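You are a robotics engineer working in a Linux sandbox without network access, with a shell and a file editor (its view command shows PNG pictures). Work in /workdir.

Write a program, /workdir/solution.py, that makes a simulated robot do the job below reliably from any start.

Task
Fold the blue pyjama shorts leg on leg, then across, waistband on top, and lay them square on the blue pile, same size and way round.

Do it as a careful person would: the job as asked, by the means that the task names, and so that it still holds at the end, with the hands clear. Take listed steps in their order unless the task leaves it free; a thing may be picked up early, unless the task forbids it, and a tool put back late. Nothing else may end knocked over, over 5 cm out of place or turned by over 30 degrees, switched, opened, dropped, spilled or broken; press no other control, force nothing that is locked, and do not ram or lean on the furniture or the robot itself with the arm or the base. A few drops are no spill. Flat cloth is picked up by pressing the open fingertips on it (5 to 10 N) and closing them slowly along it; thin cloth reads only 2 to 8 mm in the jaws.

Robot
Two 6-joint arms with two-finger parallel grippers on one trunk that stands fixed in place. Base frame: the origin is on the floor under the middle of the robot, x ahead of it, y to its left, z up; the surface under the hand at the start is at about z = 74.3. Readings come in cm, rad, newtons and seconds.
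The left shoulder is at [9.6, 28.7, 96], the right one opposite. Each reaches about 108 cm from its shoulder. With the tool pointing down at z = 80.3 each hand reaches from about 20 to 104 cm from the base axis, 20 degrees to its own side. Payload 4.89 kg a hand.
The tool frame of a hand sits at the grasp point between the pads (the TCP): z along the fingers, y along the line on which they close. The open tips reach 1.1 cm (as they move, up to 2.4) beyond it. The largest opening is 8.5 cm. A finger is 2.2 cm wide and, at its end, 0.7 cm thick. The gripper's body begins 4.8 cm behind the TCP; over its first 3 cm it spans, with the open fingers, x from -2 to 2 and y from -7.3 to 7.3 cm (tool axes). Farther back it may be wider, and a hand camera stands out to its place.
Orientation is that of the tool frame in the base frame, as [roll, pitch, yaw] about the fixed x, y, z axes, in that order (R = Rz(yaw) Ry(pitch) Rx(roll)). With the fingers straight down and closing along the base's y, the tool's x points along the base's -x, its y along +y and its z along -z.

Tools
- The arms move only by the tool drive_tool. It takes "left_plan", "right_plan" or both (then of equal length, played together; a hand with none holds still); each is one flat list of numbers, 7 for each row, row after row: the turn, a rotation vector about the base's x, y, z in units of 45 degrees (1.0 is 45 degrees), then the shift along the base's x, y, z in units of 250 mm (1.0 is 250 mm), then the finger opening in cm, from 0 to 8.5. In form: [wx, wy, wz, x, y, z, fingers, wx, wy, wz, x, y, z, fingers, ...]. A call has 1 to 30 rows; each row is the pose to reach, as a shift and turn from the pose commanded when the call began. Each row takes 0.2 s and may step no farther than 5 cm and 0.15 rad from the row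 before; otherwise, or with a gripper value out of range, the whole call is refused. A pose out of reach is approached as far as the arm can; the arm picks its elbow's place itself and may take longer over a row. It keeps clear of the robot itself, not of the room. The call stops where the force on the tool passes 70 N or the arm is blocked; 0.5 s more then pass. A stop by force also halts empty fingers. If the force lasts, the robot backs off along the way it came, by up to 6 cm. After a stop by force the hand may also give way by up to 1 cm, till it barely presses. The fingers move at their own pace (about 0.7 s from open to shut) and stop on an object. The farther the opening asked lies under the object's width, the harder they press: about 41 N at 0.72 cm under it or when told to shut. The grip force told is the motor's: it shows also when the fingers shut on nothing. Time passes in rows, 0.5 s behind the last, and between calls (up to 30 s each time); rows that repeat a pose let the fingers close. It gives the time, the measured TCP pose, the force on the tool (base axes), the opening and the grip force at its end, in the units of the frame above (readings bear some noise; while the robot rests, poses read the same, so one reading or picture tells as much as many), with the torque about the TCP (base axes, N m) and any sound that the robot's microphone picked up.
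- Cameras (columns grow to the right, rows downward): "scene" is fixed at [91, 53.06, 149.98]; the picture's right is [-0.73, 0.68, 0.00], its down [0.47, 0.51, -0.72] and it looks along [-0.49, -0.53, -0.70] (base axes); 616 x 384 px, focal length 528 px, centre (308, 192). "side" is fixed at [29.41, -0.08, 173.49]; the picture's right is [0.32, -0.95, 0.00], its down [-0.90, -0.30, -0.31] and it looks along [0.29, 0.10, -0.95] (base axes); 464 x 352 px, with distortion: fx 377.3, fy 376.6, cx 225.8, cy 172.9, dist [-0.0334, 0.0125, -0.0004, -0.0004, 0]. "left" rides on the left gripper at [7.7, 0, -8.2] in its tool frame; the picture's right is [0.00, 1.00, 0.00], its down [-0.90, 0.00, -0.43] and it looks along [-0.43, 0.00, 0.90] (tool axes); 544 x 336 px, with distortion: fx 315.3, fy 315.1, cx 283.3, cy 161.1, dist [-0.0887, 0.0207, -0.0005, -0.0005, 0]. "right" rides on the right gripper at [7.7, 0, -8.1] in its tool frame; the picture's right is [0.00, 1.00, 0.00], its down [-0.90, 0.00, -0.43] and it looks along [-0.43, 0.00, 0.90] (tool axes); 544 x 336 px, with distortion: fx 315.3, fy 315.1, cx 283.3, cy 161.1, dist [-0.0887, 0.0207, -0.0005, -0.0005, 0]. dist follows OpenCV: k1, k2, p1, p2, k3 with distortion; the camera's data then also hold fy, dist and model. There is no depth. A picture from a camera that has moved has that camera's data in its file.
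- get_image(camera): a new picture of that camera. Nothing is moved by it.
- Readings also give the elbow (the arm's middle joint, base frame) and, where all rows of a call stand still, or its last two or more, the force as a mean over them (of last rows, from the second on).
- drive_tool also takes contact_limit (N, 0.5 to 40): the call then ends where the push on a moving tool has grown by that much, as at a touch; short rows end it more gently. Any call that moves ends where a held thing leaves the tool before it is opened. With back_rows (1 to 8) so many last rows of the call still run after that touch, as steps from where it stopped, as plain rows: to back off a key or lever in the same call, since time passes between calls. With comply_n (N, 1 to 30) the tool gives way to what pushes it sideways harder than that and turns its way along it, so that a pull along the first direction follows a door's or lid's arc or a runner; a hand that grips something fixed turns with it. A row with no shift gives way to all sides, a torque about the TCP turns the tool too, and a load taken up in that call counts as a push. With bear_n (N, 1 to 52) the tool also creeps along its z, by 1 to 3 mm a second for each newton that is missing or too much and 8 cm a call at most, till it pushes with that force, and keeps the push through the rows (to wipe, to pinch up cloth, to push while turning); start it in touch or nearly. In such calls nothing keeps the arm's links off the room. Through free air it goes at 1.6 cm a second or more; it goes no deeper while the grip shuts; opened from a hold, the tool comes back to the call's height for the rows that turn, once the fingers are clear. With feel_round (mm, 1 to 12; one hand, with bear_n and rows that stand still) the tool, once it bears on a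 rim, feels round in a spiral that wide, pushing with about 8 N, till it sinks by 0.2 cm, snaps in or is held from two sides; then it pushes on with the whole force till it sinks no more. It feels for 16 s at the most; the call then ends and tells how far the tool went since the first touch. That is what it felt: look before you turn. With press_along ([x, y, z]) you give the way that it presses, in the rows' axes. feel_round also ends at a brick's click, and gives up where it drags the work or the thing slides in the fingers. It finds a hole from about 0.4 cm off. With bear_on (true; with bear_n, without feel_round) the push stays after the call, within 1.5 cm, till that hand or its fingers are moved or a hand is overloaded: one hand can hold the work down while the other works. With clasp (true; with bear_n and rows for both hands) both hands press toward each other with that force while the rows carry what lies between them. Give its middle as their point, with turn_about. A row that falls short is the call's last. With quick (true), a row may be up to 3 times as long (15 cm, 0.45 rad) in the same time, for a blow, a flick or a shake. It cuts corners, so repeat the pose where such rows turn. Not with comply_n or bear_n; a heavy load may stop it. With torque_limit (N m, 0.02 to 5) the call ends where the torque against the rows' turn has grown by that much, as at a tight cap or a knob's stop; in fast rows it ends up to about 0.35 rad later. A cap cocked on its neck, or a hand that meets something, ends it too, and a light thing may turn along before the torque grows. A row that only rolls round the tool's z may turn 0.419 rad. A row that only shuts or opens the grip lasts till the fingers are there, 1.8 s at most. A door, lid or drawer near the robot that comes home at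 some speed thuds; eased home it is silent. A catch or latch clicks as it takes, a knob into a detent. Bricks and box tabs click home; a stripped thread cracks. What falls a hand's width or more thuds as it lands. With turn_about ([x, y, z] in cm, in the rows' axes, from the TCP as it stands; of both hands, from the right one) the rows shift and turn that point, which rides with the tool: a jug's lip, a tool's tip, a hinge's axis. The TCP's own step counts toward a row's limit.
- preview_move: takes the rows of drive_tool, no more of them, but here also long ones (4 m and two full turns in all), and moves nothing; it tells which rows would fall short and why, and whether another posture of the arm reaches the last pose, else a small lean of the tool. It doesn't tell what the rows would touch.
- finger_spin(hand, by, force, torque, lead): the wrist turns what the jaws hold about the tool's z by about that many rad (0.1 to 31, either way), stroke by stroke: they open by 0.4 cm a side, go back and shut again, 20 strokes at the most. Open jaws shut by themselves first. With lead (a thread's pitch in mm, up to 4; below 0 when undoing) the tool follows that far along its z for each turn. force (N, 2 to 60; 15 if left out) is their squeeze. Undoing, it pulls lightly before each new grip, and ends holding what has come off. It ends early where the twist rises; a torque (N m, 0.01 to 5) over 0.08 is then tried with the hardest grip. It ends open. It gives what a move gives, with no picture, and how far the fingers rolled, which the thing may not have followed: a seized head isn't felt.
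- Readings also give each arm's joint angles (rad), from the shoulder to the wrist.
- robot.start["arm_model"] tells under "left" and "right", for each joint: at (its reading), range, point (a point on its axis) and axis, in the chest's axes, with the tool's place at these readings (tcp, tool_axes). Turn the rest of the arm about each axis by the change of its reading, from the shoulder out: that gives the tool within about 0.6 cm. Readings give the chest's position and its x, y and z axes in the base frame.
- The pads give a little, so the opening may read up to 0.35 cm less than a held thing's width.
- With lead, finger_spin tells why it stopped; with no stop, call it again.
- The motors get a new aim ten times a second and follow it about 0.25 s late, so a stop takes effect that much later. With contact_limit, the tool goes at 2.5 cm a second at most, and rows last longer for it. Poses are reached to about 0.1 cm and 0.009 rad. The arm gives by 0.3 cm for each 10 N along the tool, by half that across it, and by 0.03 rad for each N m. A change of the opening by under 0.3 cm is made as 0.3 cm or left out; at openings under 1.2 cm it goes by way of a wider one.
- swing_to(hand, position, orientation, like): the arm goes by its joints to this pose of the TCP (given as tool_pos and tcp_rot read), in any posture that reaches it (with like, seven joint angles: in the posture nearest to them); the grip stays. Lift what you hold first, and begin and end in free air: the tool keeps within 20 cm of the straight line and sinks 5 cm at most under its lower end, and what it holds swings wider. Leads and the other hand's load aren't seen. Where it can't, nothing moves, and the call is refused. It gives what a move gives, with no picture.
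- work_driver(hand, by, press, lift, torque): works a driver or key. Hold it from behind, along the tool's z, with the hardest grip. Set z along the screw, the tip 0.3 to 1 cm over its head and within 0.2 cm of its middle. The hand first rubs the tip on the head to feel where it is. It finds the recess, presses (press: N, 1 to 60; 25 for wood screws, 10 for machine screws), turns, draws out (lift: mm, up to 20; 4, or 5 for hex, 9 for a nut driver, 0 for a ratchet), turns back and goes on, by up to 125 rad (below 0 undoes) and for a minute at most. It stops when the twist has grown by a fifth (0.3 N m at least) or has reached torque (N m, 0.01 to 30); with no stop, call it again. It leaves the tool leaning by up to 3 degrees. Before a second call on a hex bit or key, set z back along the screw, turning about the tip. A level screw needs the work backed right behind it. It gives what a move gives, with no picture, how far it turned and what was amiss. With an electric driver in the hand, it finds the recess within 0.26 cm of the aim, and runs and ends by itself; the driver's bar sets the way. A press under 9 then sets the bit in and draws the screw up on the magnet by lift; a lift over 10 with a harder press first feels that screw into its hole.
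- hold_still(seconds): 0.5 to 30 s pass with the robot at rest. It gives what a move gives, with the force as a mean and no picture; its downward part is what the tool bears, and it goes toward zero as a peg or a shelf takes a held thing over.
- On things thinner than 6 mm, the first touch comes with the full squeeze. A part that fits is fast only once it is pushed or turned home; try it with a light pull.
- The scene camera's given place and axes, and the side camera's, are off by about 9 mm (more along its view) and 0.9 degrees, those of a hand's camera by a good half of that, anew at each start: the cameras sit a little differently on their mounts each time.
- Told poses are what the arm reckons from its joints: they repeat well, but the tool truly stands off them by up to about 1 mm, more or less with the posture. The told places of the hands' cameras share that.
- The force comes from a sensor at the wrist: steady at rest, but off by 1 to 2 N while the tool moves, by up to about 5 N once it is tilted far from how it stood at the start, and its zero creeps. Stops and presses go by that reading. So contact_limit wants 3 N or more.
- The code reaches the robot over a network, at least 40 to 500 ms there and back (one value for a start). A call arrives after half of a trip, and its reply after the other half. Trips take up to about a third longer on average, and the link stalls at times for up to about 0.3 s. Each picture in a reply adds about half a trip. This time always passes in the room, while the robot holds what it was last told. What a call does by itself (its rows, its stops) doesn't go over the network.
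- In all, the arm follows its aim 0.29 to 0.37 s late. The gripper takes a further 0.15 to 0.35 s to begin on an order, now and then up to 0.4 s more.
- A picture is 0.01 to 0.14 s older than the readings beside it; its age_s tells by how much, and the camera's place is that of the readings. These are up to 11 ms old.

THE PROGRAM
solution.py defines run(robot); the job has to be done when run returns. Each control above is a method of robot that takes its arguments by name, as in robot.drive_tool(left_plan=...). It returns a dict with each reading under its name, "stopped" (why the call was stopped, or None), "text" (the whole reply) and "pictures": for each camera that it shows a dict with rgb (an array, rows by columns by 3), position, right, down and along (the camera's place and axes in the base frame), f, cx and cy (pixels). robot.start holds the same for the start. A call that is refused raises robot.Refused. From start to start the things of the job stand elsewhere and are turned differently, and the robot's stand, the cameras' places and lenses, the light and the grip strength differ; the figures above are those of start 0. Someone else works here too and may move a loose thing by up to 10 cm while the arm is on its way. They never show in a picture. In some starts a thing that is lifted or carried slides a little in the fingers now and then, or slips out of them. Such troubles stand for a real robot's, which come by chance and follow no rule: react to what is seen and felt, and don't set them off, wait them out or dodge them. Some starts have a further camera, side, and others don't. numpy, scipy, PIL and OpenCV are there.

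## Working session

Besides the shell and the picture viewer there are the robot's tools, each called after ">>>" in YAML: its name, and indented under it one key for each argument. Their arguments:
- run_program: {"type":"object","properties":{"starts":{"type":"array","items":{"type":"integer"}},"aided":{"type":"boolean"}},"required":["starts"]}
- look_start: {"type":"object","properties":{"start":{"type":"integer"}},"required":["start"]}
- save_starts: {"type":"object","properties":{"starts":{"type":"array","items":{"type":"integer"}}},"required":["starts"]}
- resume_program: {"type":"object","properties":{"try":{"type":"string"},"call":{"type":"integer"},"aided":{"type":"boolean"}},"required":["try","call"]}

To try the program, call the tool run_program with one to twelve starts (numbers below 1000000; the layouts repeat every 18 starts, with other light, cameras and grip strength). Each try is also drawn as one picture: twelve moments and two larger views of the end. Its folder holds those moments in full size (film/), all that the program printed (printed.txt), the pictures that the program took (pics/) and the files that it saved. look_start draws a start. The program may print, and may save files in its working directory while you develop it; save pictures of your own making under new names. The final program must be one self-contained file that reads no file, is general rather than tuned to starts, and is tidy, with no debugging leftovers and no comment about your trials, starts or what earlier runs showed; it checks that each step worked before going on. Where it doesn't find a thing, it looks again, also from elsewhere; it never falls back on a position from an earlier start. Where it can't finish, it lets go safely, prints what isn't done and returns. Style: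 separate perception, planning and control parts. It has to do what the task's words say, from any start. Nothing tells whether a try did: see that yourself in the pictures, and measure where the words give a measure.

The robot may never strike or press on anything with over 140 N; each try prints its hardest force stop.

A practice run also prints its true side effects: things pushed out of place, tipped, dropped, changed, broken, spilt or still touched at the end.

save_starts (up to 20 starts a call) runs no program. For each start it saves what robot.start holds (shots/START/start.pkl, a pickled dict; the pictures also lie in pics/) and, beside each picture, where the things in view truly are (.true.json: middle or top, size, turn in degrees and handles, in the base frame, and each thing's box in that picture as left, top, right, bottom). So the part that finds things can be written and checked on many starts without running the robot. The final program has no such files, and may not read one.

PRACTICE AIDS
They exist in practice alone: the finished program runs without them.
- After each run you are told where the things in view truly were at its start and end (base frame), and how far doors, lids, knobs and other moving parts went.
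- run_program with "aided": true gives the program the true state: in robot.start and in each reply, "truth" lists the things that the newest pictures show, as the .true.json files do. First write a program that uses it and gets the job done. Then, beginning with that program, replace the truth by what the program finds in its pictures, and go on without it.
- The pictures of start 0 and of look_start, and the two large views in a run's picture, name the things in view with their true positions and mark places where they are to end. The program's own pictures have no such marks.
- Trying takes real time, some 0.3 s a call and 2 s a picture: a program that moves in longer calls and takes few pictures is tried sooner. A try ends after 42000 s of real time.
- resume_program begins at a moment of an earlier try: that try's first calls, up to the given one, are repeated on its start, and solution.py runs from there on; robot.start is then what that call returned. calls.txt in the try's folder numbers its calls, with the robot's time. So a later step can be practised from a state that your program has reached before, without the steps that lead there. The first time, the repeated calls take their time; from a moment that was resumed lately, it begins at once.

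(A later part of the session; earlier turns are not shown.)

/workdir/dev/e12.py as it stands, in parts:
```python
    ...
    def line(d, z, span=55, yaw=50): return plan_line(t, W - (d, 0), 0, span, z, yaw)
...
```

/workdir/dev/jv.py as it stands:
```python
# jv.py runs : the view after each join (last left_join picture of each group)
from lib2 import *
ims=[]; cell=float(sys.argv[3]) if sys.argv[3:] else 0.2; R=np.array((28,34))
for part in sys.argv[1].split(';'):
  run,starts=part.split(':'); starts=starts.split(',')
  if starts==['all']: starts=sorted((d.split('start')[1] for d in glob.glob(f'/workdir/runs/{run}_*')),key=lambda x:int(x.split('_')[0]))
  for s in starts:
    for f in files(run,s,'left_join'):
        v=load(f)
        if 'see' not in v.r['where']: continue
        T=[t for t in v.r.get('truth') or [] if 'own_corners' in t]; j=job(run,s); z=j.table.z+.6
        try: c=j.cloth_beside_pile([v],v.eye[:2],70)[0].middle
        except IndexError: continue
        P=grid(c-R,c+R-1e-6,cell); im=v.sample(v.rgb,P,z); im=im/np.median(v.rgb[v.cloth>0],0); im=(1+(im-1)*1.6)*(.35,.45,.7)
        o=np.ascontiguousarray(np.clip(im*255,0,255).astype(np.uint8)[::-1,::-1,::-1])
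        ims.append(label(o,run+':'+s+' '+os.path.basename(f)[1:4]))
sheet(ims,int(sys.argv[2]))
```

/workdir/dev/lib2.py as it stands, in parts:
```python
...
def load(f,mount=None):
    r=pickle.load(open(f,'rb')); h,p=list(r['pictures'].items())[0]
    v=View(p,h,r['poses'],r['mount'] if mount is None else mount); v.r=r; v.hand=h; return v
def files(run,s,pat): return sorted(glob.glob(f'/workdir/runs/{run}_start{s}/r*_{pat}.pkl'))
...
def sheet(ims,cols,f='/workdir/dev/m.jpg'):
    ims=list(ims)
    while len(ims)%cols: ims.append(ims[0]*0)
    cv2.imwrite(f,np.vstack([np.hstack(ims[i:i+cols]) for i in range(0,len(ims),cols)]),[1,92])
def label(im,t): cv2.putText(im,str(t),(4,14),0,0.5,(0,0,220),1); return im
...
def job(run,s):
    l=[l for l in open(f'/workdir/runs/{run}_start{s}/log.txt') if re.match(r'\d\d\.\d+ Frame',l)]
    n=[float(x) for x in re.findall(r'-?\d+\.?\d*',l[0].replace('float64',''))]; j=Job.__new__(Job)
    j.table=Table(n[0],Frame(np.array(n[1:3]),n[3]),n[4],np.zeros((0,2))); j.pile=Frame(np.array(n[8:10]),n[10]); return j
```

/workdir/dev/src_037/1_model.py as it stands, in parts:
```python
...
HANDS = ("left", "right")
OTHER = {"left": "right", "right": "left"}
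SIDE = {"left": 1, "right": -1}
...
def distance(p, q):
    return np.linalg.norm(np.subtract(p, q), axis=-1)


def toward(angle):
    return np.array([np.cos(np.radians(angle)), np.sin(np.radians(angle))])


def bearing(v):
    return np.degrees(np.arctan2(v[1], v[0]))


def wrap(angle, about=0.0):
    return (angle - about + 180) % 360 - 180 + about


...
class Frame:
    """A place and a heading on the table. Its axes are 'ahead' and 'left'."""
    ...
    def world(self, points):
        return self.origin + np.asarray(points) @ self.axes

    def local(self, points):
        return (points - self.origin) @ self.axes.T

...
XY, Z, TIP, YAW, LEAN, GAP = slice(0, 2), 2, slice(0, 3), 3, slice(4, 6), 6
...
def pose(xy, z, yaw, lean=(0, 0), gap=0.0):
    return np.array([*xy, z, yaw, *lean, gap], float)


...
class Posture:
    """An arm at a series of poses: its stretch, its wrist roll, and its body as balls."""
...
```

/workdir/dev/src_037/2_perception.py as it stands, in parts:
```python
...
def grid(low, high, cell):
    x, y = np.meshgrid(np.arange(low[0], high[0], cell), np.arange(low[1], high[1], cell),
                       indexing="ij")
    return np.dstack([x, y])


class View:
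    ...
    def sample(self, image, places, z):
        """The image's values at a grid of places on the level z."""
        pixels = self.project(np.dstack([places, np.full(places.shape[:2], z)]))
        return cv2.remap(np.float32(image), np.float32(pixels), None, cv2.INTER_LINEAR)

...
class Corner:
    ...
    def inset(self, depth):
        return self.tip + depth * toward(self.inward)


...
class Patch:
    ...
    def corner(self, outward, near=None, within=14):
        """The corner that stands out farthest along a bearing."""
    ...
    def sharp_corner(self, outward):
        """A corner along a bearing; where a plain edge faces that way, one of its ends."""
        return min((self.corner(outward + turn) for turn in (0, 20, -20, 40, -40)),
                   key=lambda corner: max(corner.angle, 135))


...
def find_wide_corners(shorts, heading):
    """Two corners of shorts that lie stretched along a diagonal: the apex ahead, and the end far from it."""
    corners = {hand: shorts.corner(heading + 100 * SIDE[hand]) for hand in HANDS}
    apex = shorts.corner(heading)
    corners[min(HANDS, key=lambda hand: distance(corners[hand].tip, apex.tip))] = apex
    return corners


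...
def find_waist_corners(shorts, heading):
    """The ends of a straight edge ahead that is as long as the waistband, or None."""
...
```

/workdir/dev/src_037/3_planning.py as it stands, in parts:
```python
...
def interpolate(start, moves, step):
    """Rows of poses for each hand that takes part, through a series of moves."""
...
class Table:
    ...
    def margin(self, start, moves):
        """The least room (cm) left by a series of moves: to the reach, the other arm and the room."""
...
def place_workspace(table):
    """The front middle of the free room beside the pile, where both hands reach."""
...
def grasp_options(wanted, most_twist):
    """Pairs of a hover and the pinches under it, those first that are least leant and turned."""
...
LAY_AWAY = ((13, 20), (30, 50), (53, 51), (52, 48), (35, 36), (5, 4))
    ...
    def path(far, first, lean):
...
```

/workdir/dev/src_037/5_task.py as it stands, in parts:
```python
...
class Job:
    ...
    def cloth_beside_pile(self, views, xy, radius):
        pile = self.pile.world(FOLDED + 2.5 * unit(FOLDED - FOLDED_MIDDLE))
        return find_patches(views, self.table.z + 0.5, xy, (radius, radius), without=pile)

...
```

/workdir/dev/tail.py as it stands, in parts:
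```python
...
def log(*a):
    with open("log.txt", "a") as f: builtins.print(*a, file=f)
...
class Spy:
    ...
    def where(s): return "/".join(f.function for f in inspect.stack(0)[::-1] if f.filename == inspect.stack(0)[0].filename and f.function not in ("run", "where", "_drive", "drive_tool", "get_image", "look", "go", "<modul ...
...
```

View /workdir/dev/m.jpg

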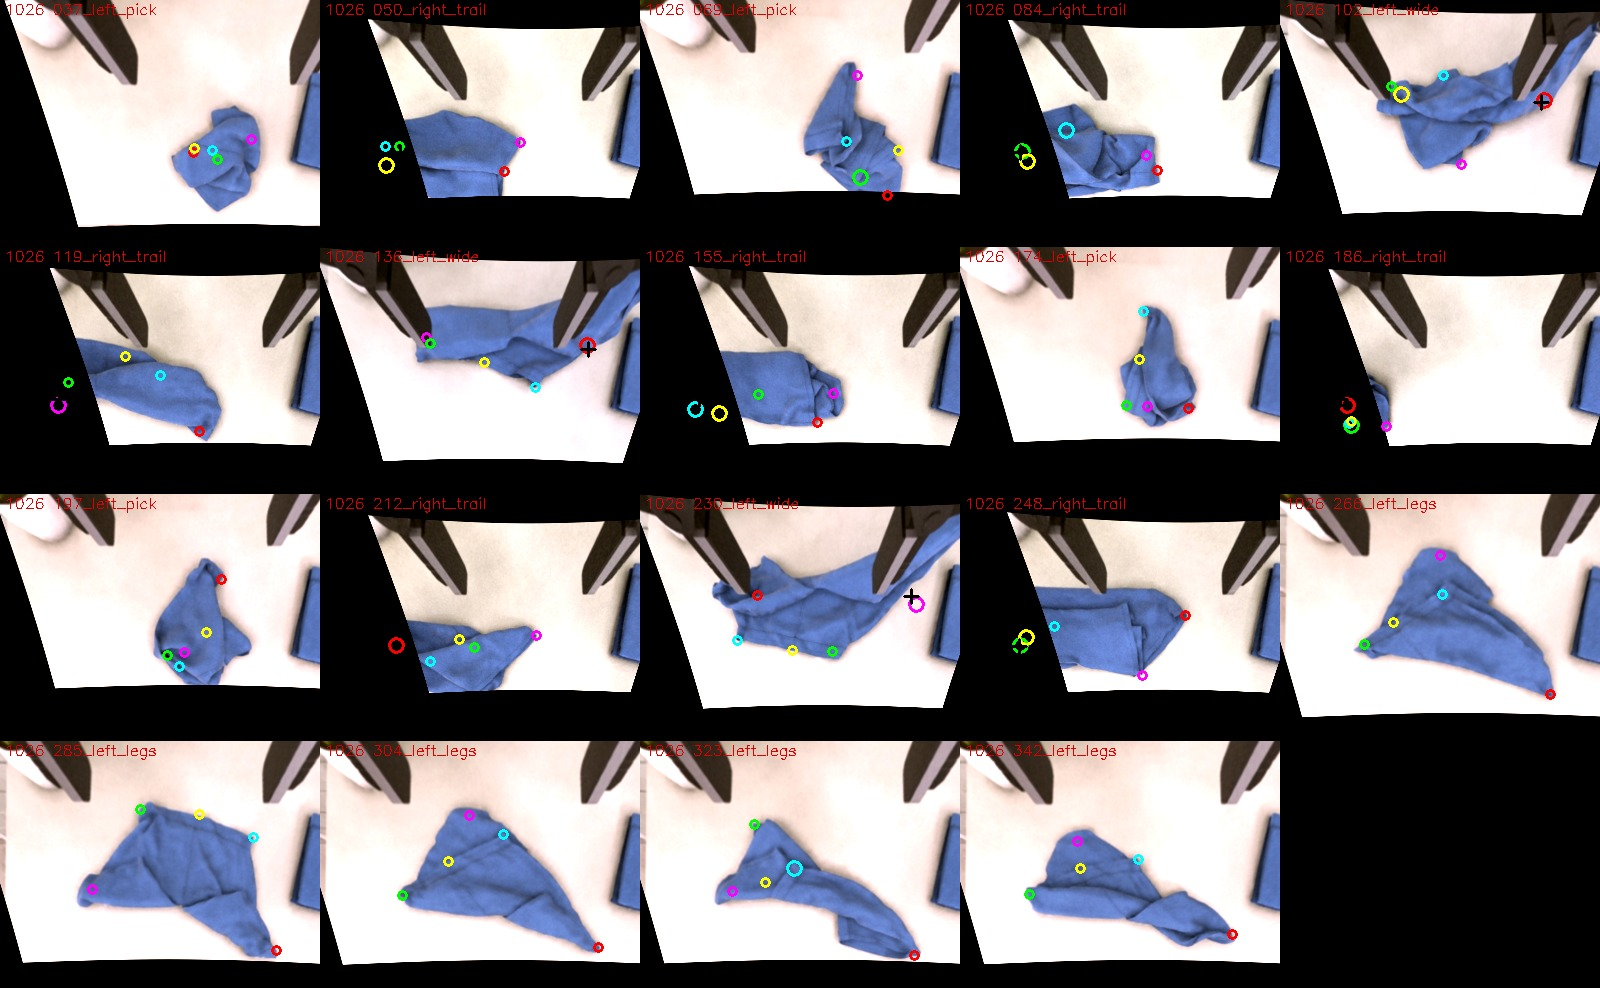

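```bash
cd /workdir/dev; python gv.py 038 1031 5 170; cp m.jpg m1.jpg; python gv.py 038 1034 5 165; cp m.jpg m2.jpg; python gv.py 038 1042 5 125 300
```

```text
(no output)
```

View /workdir/dev/m1.jpg

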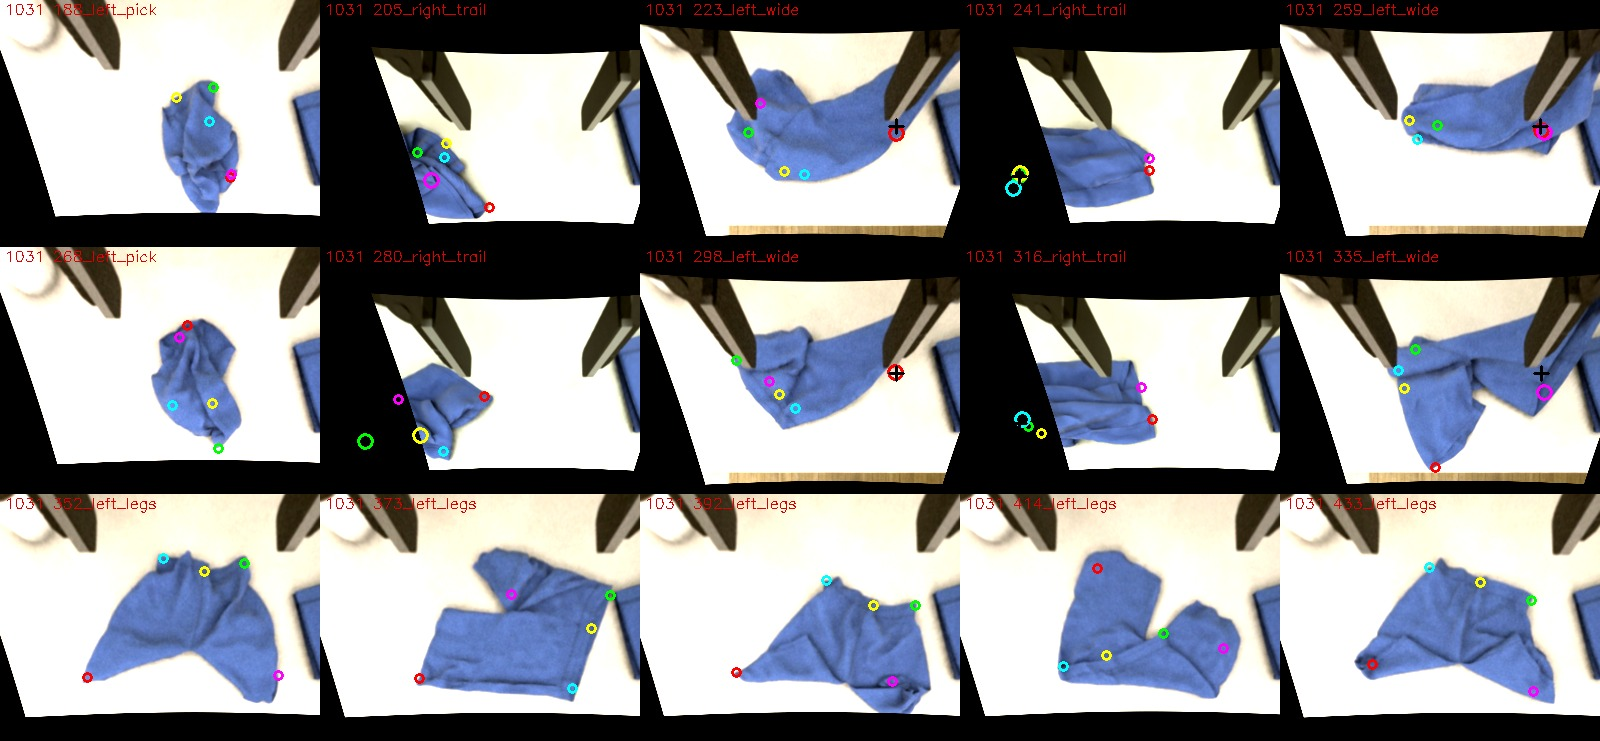

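View /workdir/dev/m2.jpg

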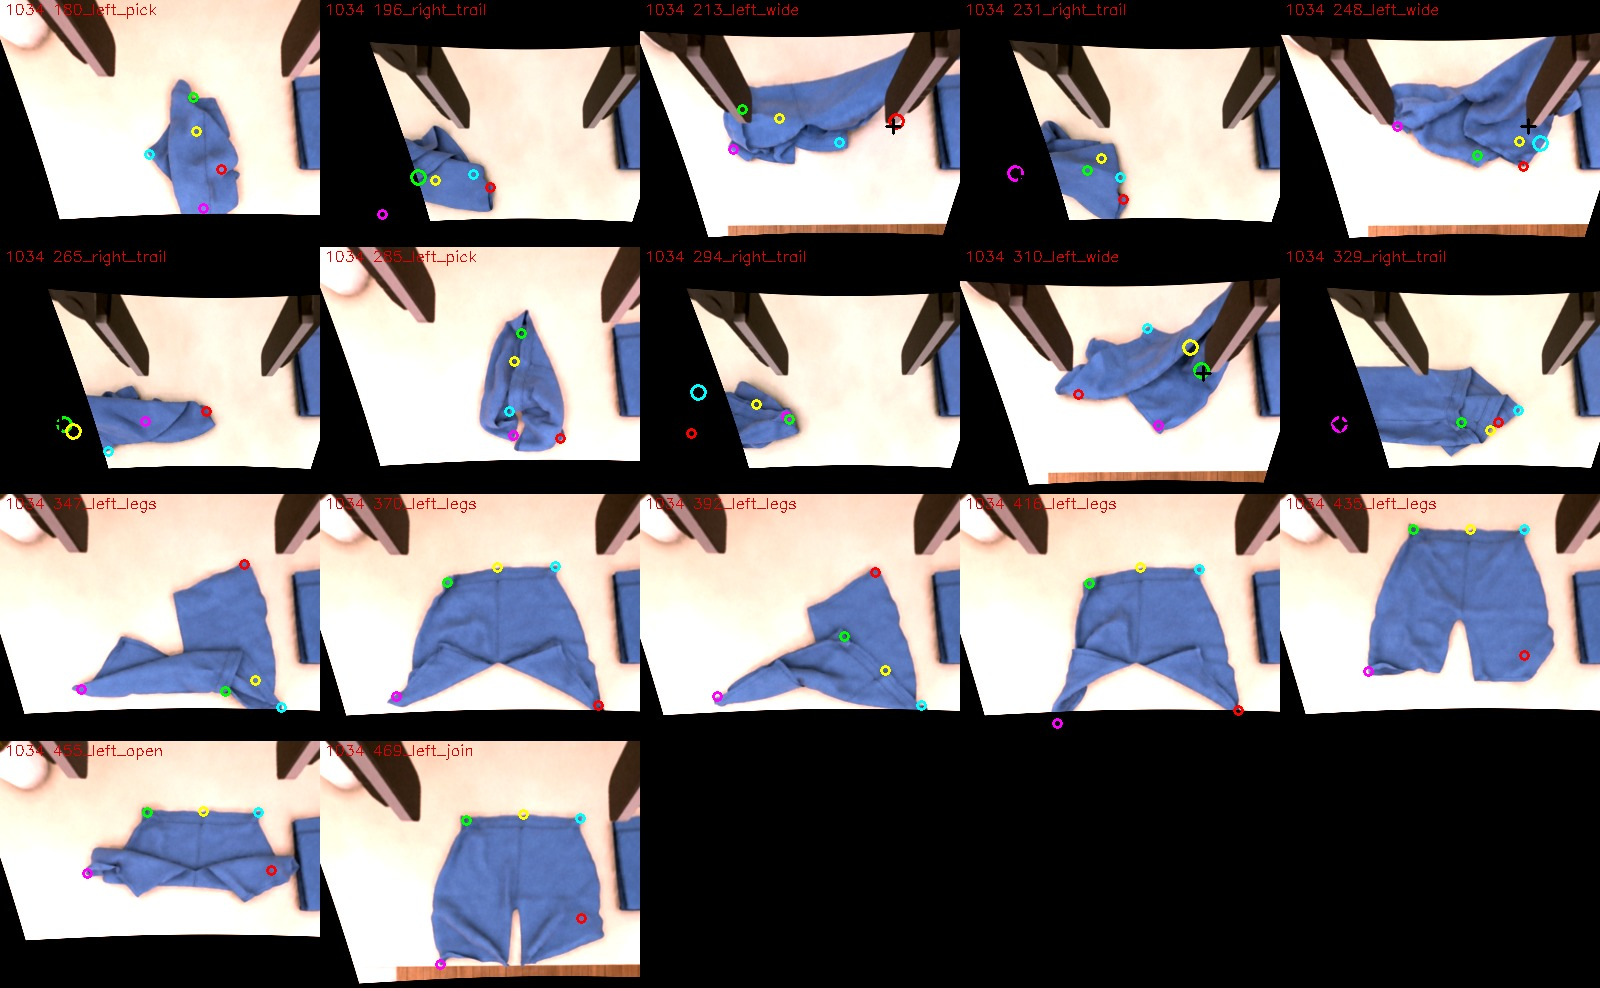

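View /workdir/dev/m.jpg

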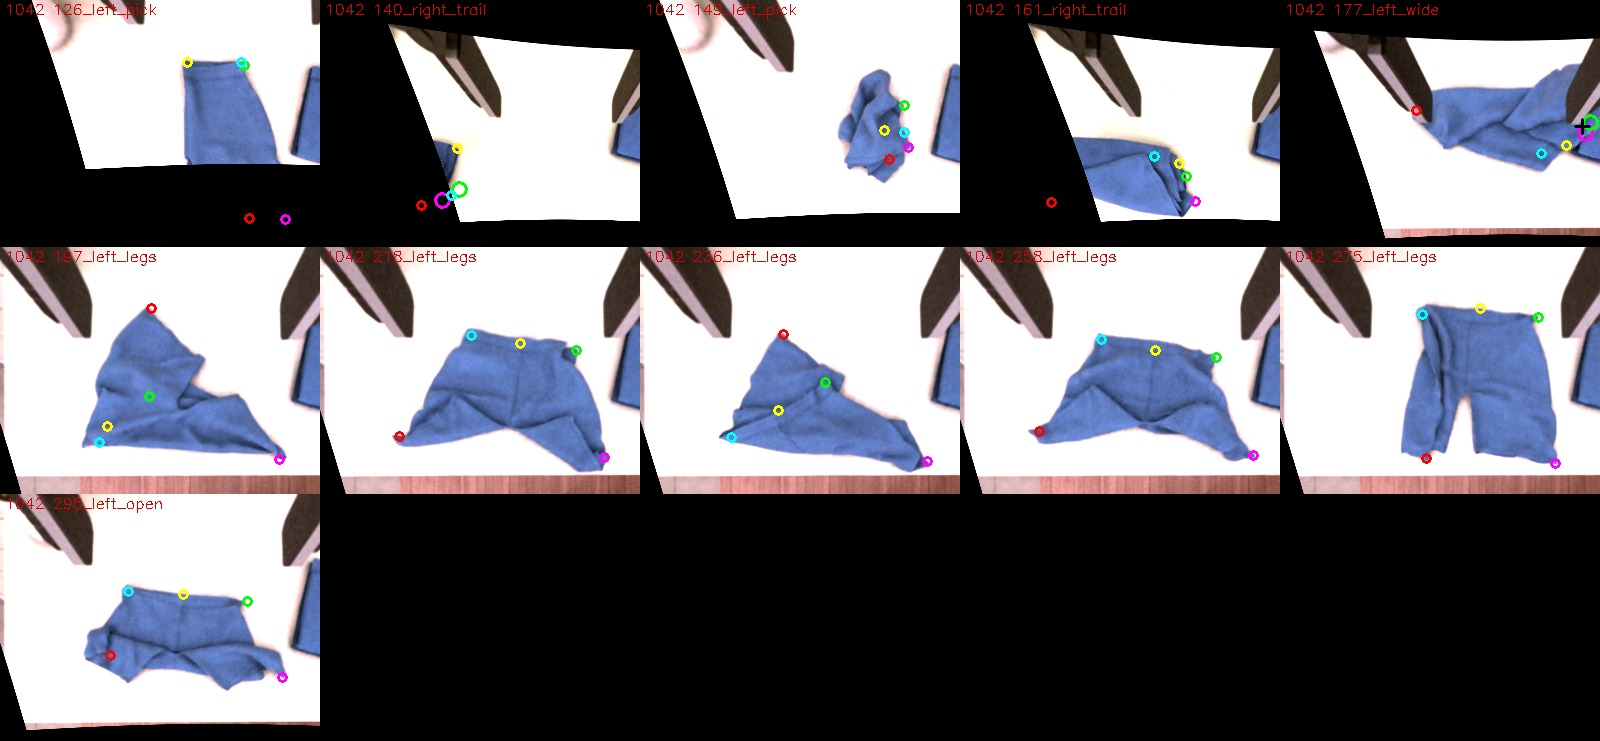

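```bash
cd /workdir/dev; cat > wv.py <<'E'
# wv.py runs away|toward cols : views after lay_down
from lib2 import *
import lib2
lib2.log=log=lambda *a:None
def cases(runs):
  for run in runs:
    for d in sorted(glob.glob(f'/workdir/runs/{run}_*')):
      s=d.split('start')[1]; group=[]; last=-9; out=[]
      for f in files(run,s,'left_legs'):
        n=int(os.path.basename(f)[1:4]); v=load(f)
        if 'see' not in v.r['where']: continue
        if n-last==2: out[-1][1].append(v)
        else: out.append((n,[v]))
        last=n
      if not out: continue
      j=job(run,s); L=open(d+'/log.txt').read().split('\n')
      for n,vs in out:
        rel=[l for l in L if re.match(r'\d+ t=',l) and int(l.split()[0])<n and 'release' in l][-1]
        xy=np.array([float(x) for x in re.search(r'\| l \[(.*?)\]',rel).group(1).split()[:2]])
        away=j.table.front.local(xy)[0]>35
        p=j.cloth_beside_pile(vs,vs[0].eye[:2],70)[0]
        yield f'{run}:{s}:{n}',j,vs,p,away
def draw(name,j,vs,p,cell=0.25,R=np.array((32,38)),marks=()):
    v=vs[0]; F=Frame(p.middle,j.table.front.heading); P=F.world(grid(-R,R-1e-6,cell)); im=v.sample(v.rgb,P,j.table.z+.6); im=im/np.median(v.rgb[v.cloth>0],0); im=np.where(im>0,(1+(im-1)*1.5),0)*(.35,.45,.7)
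    o=np.ascontiguousarray(np.clip(im*255,0,255).astype(np.uint8)[::-1,::-1,::-1]); px=lambda q:tuple(int(x) for x in ((R-F.local(np.array(q[:2])))/cell)[::-1])
    for t in v.r.get('truth') or []:
        if 'own_corners' in t:
            for i,q in enumerate(t['own_corners']+[t['neck']]): cv2.circle(o,px(q),4,[(0,0,255),(255,0,255),(0,255,0),(255,255,0),(0,255,255)][i],1)
    for c in marks: cv2.line(o,px(c.tip),px(c.inset(3)),(0,0,0),2)
    return label(o,f'{name} {p.area:.0f}')
if __name__=='__main__':
    sheet([draw(*c[:4]) for c in cases(sys.argv[1].split(',')) if c[4]==(sys.argv[2]=='away')],int(sys.argv[3]))
E
python wv.py 033,034,036,038 away 6
```

```text
(no output)
```

View /workdir/dev/m.jpg

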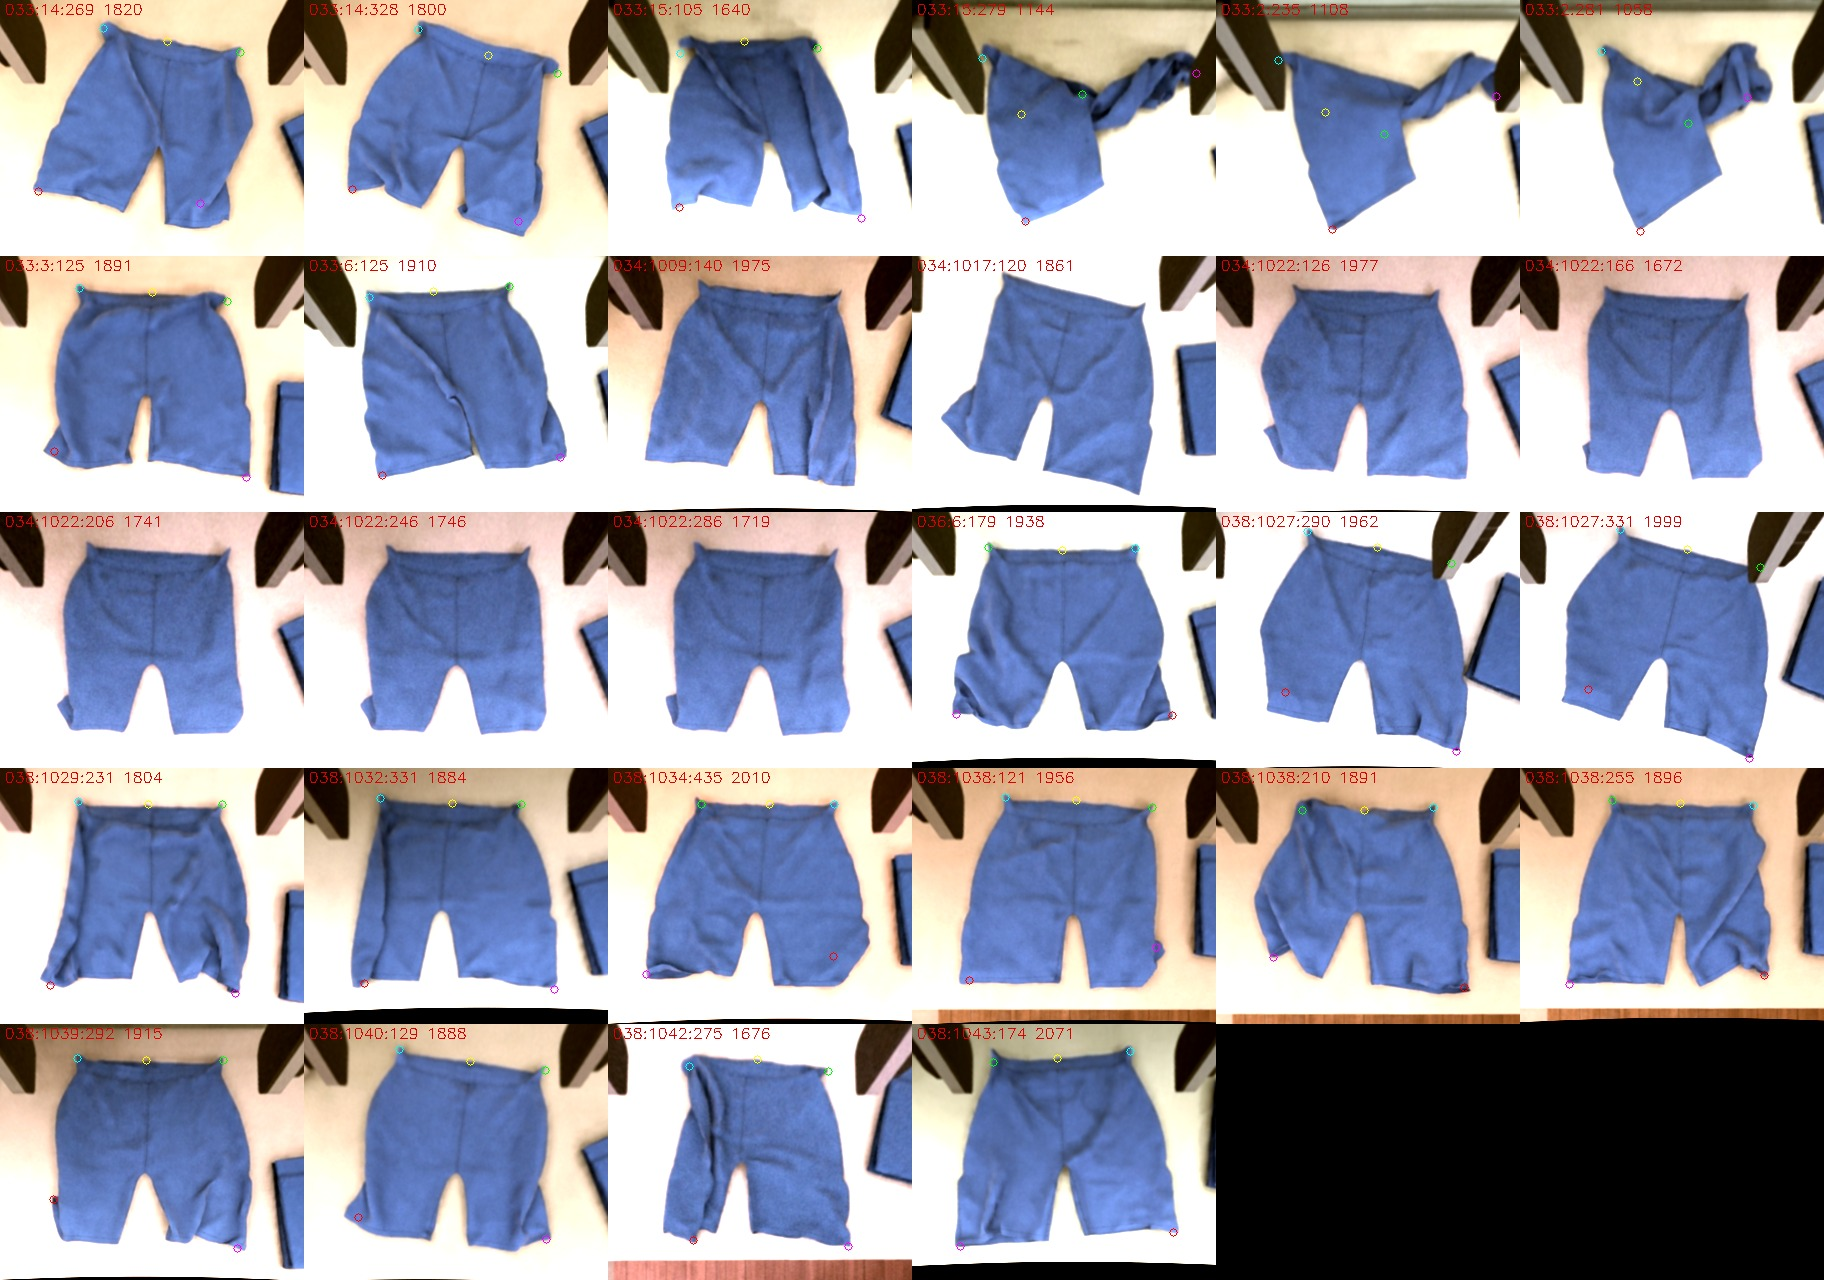

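```bash
cd /workdir/dev
cat > t16.py <<'E'
from lib2 import *
log=lambda *a:None
N=sum([[n]*k for n,k in (('upper',9),('elbow',4),('fore',9),('w1',4),('w2',4),('tool',5),('knuck',4),('cam',2))],[])
def why(s,start,options):
    options=list(options)
    if not options: print('   no options'); return
    moves=max(options,key=lambda m:s.margin(start,m))
    rows=interpolate(start,[{**start,**moves[0]},*moves[1:]],6); l,r=[Posture(h,rows[h]) for h in HANDS]
    ap=distance(l.balls[:,:,None],r.balls[:,None])-l.radii[:,None]-r.radii; i,a,b=np.unravel_index(ap.argmin(),ap.shape)
    print('   ',len(options),'margin',round(s.margin(start,moves),1),'apart',ap.min((1,2)).round(),N[a],N[b],'stretch',l.stretch.min().round(1),l.stretch.max().round(1),r.stretch.max().round(1),'roll',abs(l.roll).max().round(),abs(r.roll).max().round(),'low',[round((x.balls[...,2]-x.radii).min()-s.z,1) for x in (l,r)]); print('     ',*moves[-1].values())
if __name__=='__main__':
  ims=[]
  for s,n in (('1026',186),('1030',118),('1030',157),('1030',198),('1030',225),('1031',259),('1039',345),('1042',140)):
    j=job('038',s); f=glob.glob(f'/workdir/runs/038_start{s}/r{n:03d}*')[0]; v=load(f); t=j.table; j.near=place_workspace(t)
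    p=j.cloth_beside_pile([v],v.eye[:2],70)[0]; h=v.hand
    c=p.sharp_corner(t.front.heading+(-73 if h=='right' else 180))
    print(s,n,h,t.front.local(c.tip).round(),round(c.inward),round(c.angle),'other',t.front.local(v.r['poses'][OTHER[h]][XY]).round(),'near',t.front.local(j.near.origin).round())
    why(t,v.r['poses'],grasp_options({h:pose(c.inset(2.2),t.z+.15,c.inward,gap=5)},75))
E
python t16.py; python gv.py 038 1030 5 100; cp m.jpg m1.jpg;  python gv.py 038 1039 5 170
```

```text
1026 186 right [25. 56.] 136 93 other [22. 70.] near [10. 34.]
    9 margin 3.3 apart [20. 19. 19. 20. 20. 20. 18. 16. 14. 12. 10.  9.  8.  8. 12. 16.] knuck cam stretch 49.3 49.3 78.4 roll 72.0 148.0 low [np.float64(15.5), np.float64(3.8)]
      [ 53.76  49.77  75.63 -88.83  -1.02  49.99   5.  ]
1030 118 right [25. 42.] 129 106 other [15. 65.] near [ 3. 29.]
    5 margin 2.7 apart [29. 28. 27. 27. 26. 24. 23. 21. 20. 19. 18. 17. 17. 17. 17. 17. 17. 20. 23.] knuck cam stretch 61.6 61.6 78.6 roll 55.0 155.0 low [np.float64(15.9), np.float64(3.8)]
      [  78.52   33.1    75.26 -111.25   18.12   46.6     5.  ]
1030 157 right [22. 49.] 118 118 other [15. 65.] near [ 3. 29.]
   no options
1030 198 left [32. 14.] 60 133 other [30.  8.] near [ 3. 29.]
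    16 margin -1.4 apart [15. 15. 14. 13. 12. 10.  8.  7.  5.  4.  3.  2.  2.  2.  2.  3.  4.  3.] tool knuck stretch 65.0 78.6 78.7 roll 108.0 15.0 low [np.float64(5.8), np.float64(15.9)]
      [  86.82    5.14   74.46 -120.5    -5.07   -8.62    5.  ]Traceback (most recent call last):
  File "/workdir/dev/t16.py", line 15, in <module>
    p=j.cloth_beside_pile([v],v.eye[:2],70)[0]; h=v.hand
      ~~~~~~~~~~~~~~~~~~~~~~~~~~~~~~~~~~~~~^^^
IndexError: list index out of range
```

View /workdir/dev/m1.jpg

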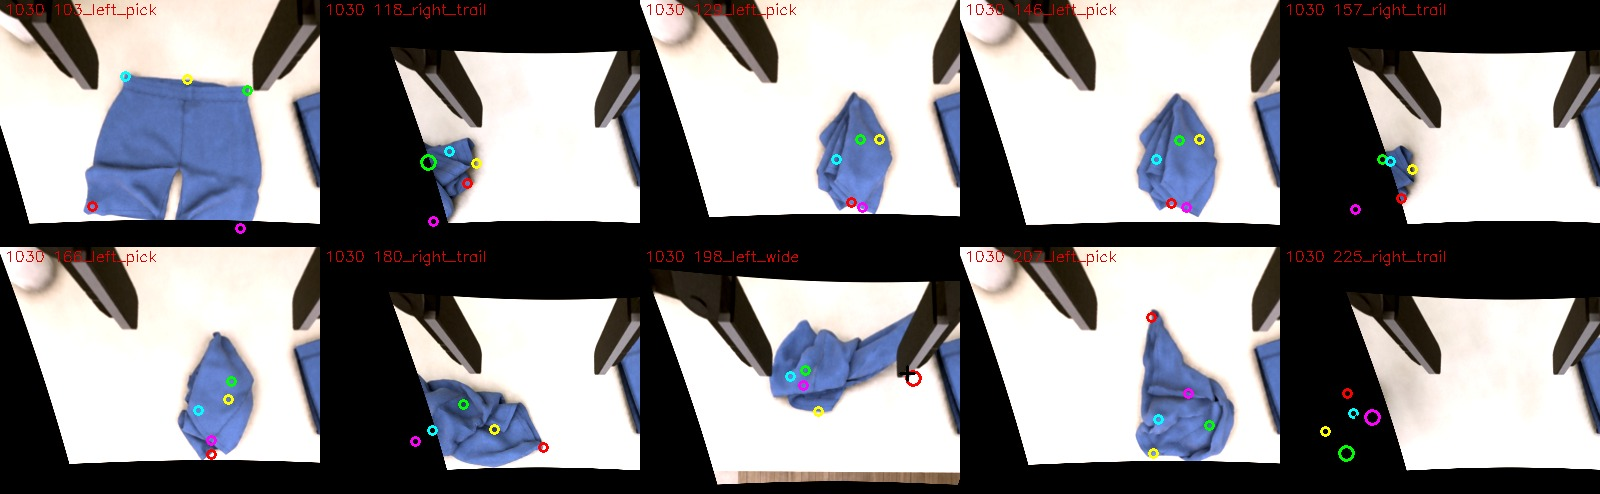

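View /workdir/dev/m.jpg

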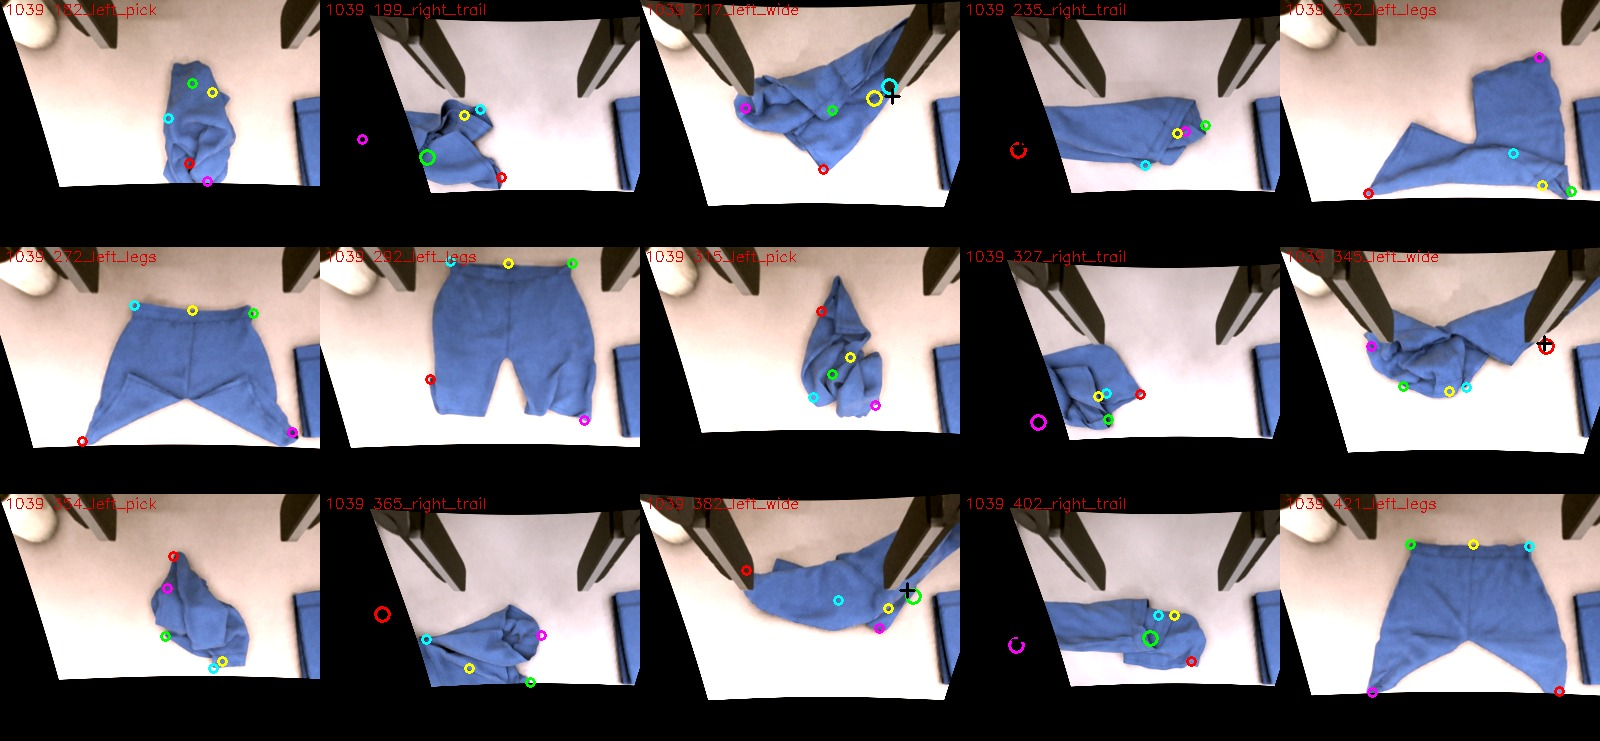

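```bash
cd /workdir/dev; cat > t17.py <<'E'
from wv import *
import wv
if not os.path.exists('lay2.pkl'):
    C=list(cases(['033','034','036','038']))
    pickle.dump([(n,away) for n,j,vs,p,away in C],open('lay2.pkl','wb'))
C=[c for c in cases(['033','034','036','038']) if not c[4]]
ims=[]
for n,j,vs,p,_ in C:
    w=find_waist_corners(p,j.table.front.heading)
    ims.append(draw(n+(' W' if w else ''),j,vs,p,marks=(w or find_wide_corners(p,j.table.front.heading)).values()))
sheet(ims,6)
E
python t17.py
```

```text
(no output)
```

View /workdir/dev/m.jpg

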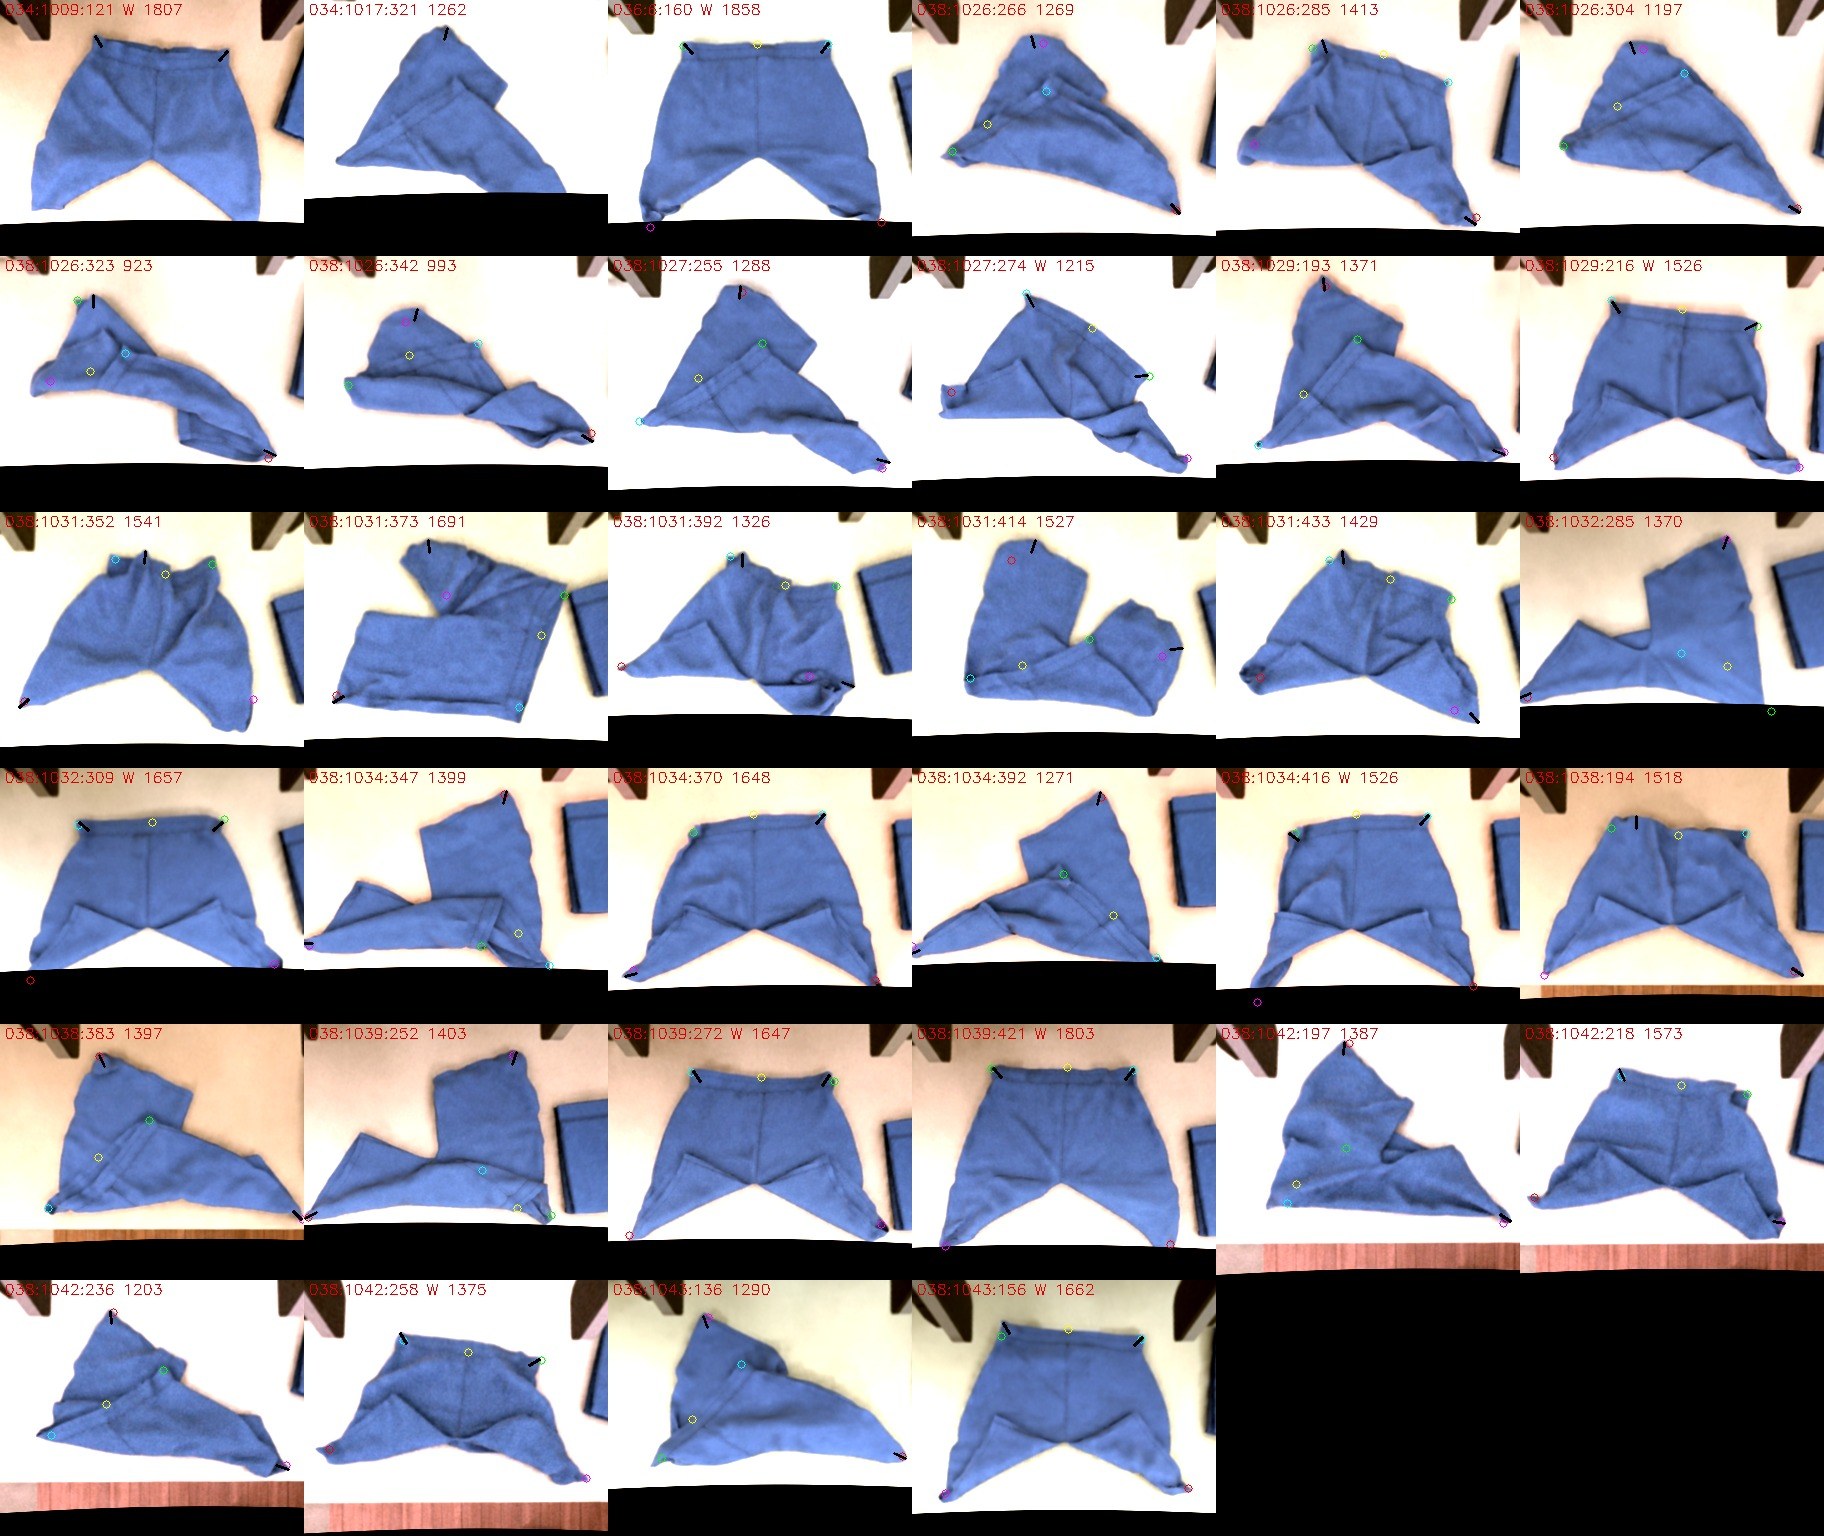

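```bash
cd /workdir/dev; cat > t17.py <<'E'
from wv import *
import wv
def find_waist_corners(shorts, heading):
    """The ends of a straight edge ahead that is about as long as the waistband, or None."""
    frame = Frame(shorts.middle, heading)
    edge = shorts.edge[::4]
    edge = edge[frame.local(edge)[:, 0] > -3]
    left, right = (shorts.corner(heading + 100 * SIDE[hand]).tip for hand in HANDS)
    a, b = (edge - right)[:, None], (edge - left)[None]
    area = a[..., 1] * b[..., 0] - a[..., 0] * b[..., 1]
    tips = edge[list(np.unravel_index(area.argmax(), area.shape))]
    ahead = bearing(tips[0] - tips[1]) - 90
    corners = {hand: shorts.corner(ahead + 35 * SIDE[hand], tip, within=8) for hand, tip in zip(HANDS, tips)}
    l, r = corners.values()
    info = distance(l.tip, r.tip), wrap(bearing(l.tip - r.tip) - 90 - heading), cKDTree(shorts.edge).query(np.linspace(l.tip, r.tip))[0].max(), max(l.angle, r.angle)
    return corners, info
def old(shorts, heading):
    outline = cKDTree(shorts.edge); found=[]
    for turn in (0, 15, -15, 30, -30):
        near = shorts.middle + 15 * toward(heading + turn)
        corners = {hand: shorts.corner(heading + turn + 30 * SIDE[hand], near, within=26) for hand in HANDS}
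        l, r = corners.values()
        info = distance(l.tip, r.tip), wrap(bearing(l.tip - r.tip) - 90 - heading), outline.query(np.linspace(l.tip, r.tip))[0].max(), max(l.angle, r.angle)
        if 26.5<info[0]<42 and info[3]<160 and info[2]<4 and abs(info[1])<40: return corners,info
    return None,info
C=[c for c in cases(['033','034','036','038']) if not c[4]]
ims=[]
for n,j,vs,p,_ in C:
    w,info=(old if sys.argv[1:] else find_waist_corners)(p,j.table.front.heading)
    ims.append(draw(n[4:]+' '+' '.join(f'{x:.0f}' for x in info)+' |',j,vs,p,marks=(w or {}).values()))
sheet(ims,6)
E
python t17.py old
```

```text
(no output)
```

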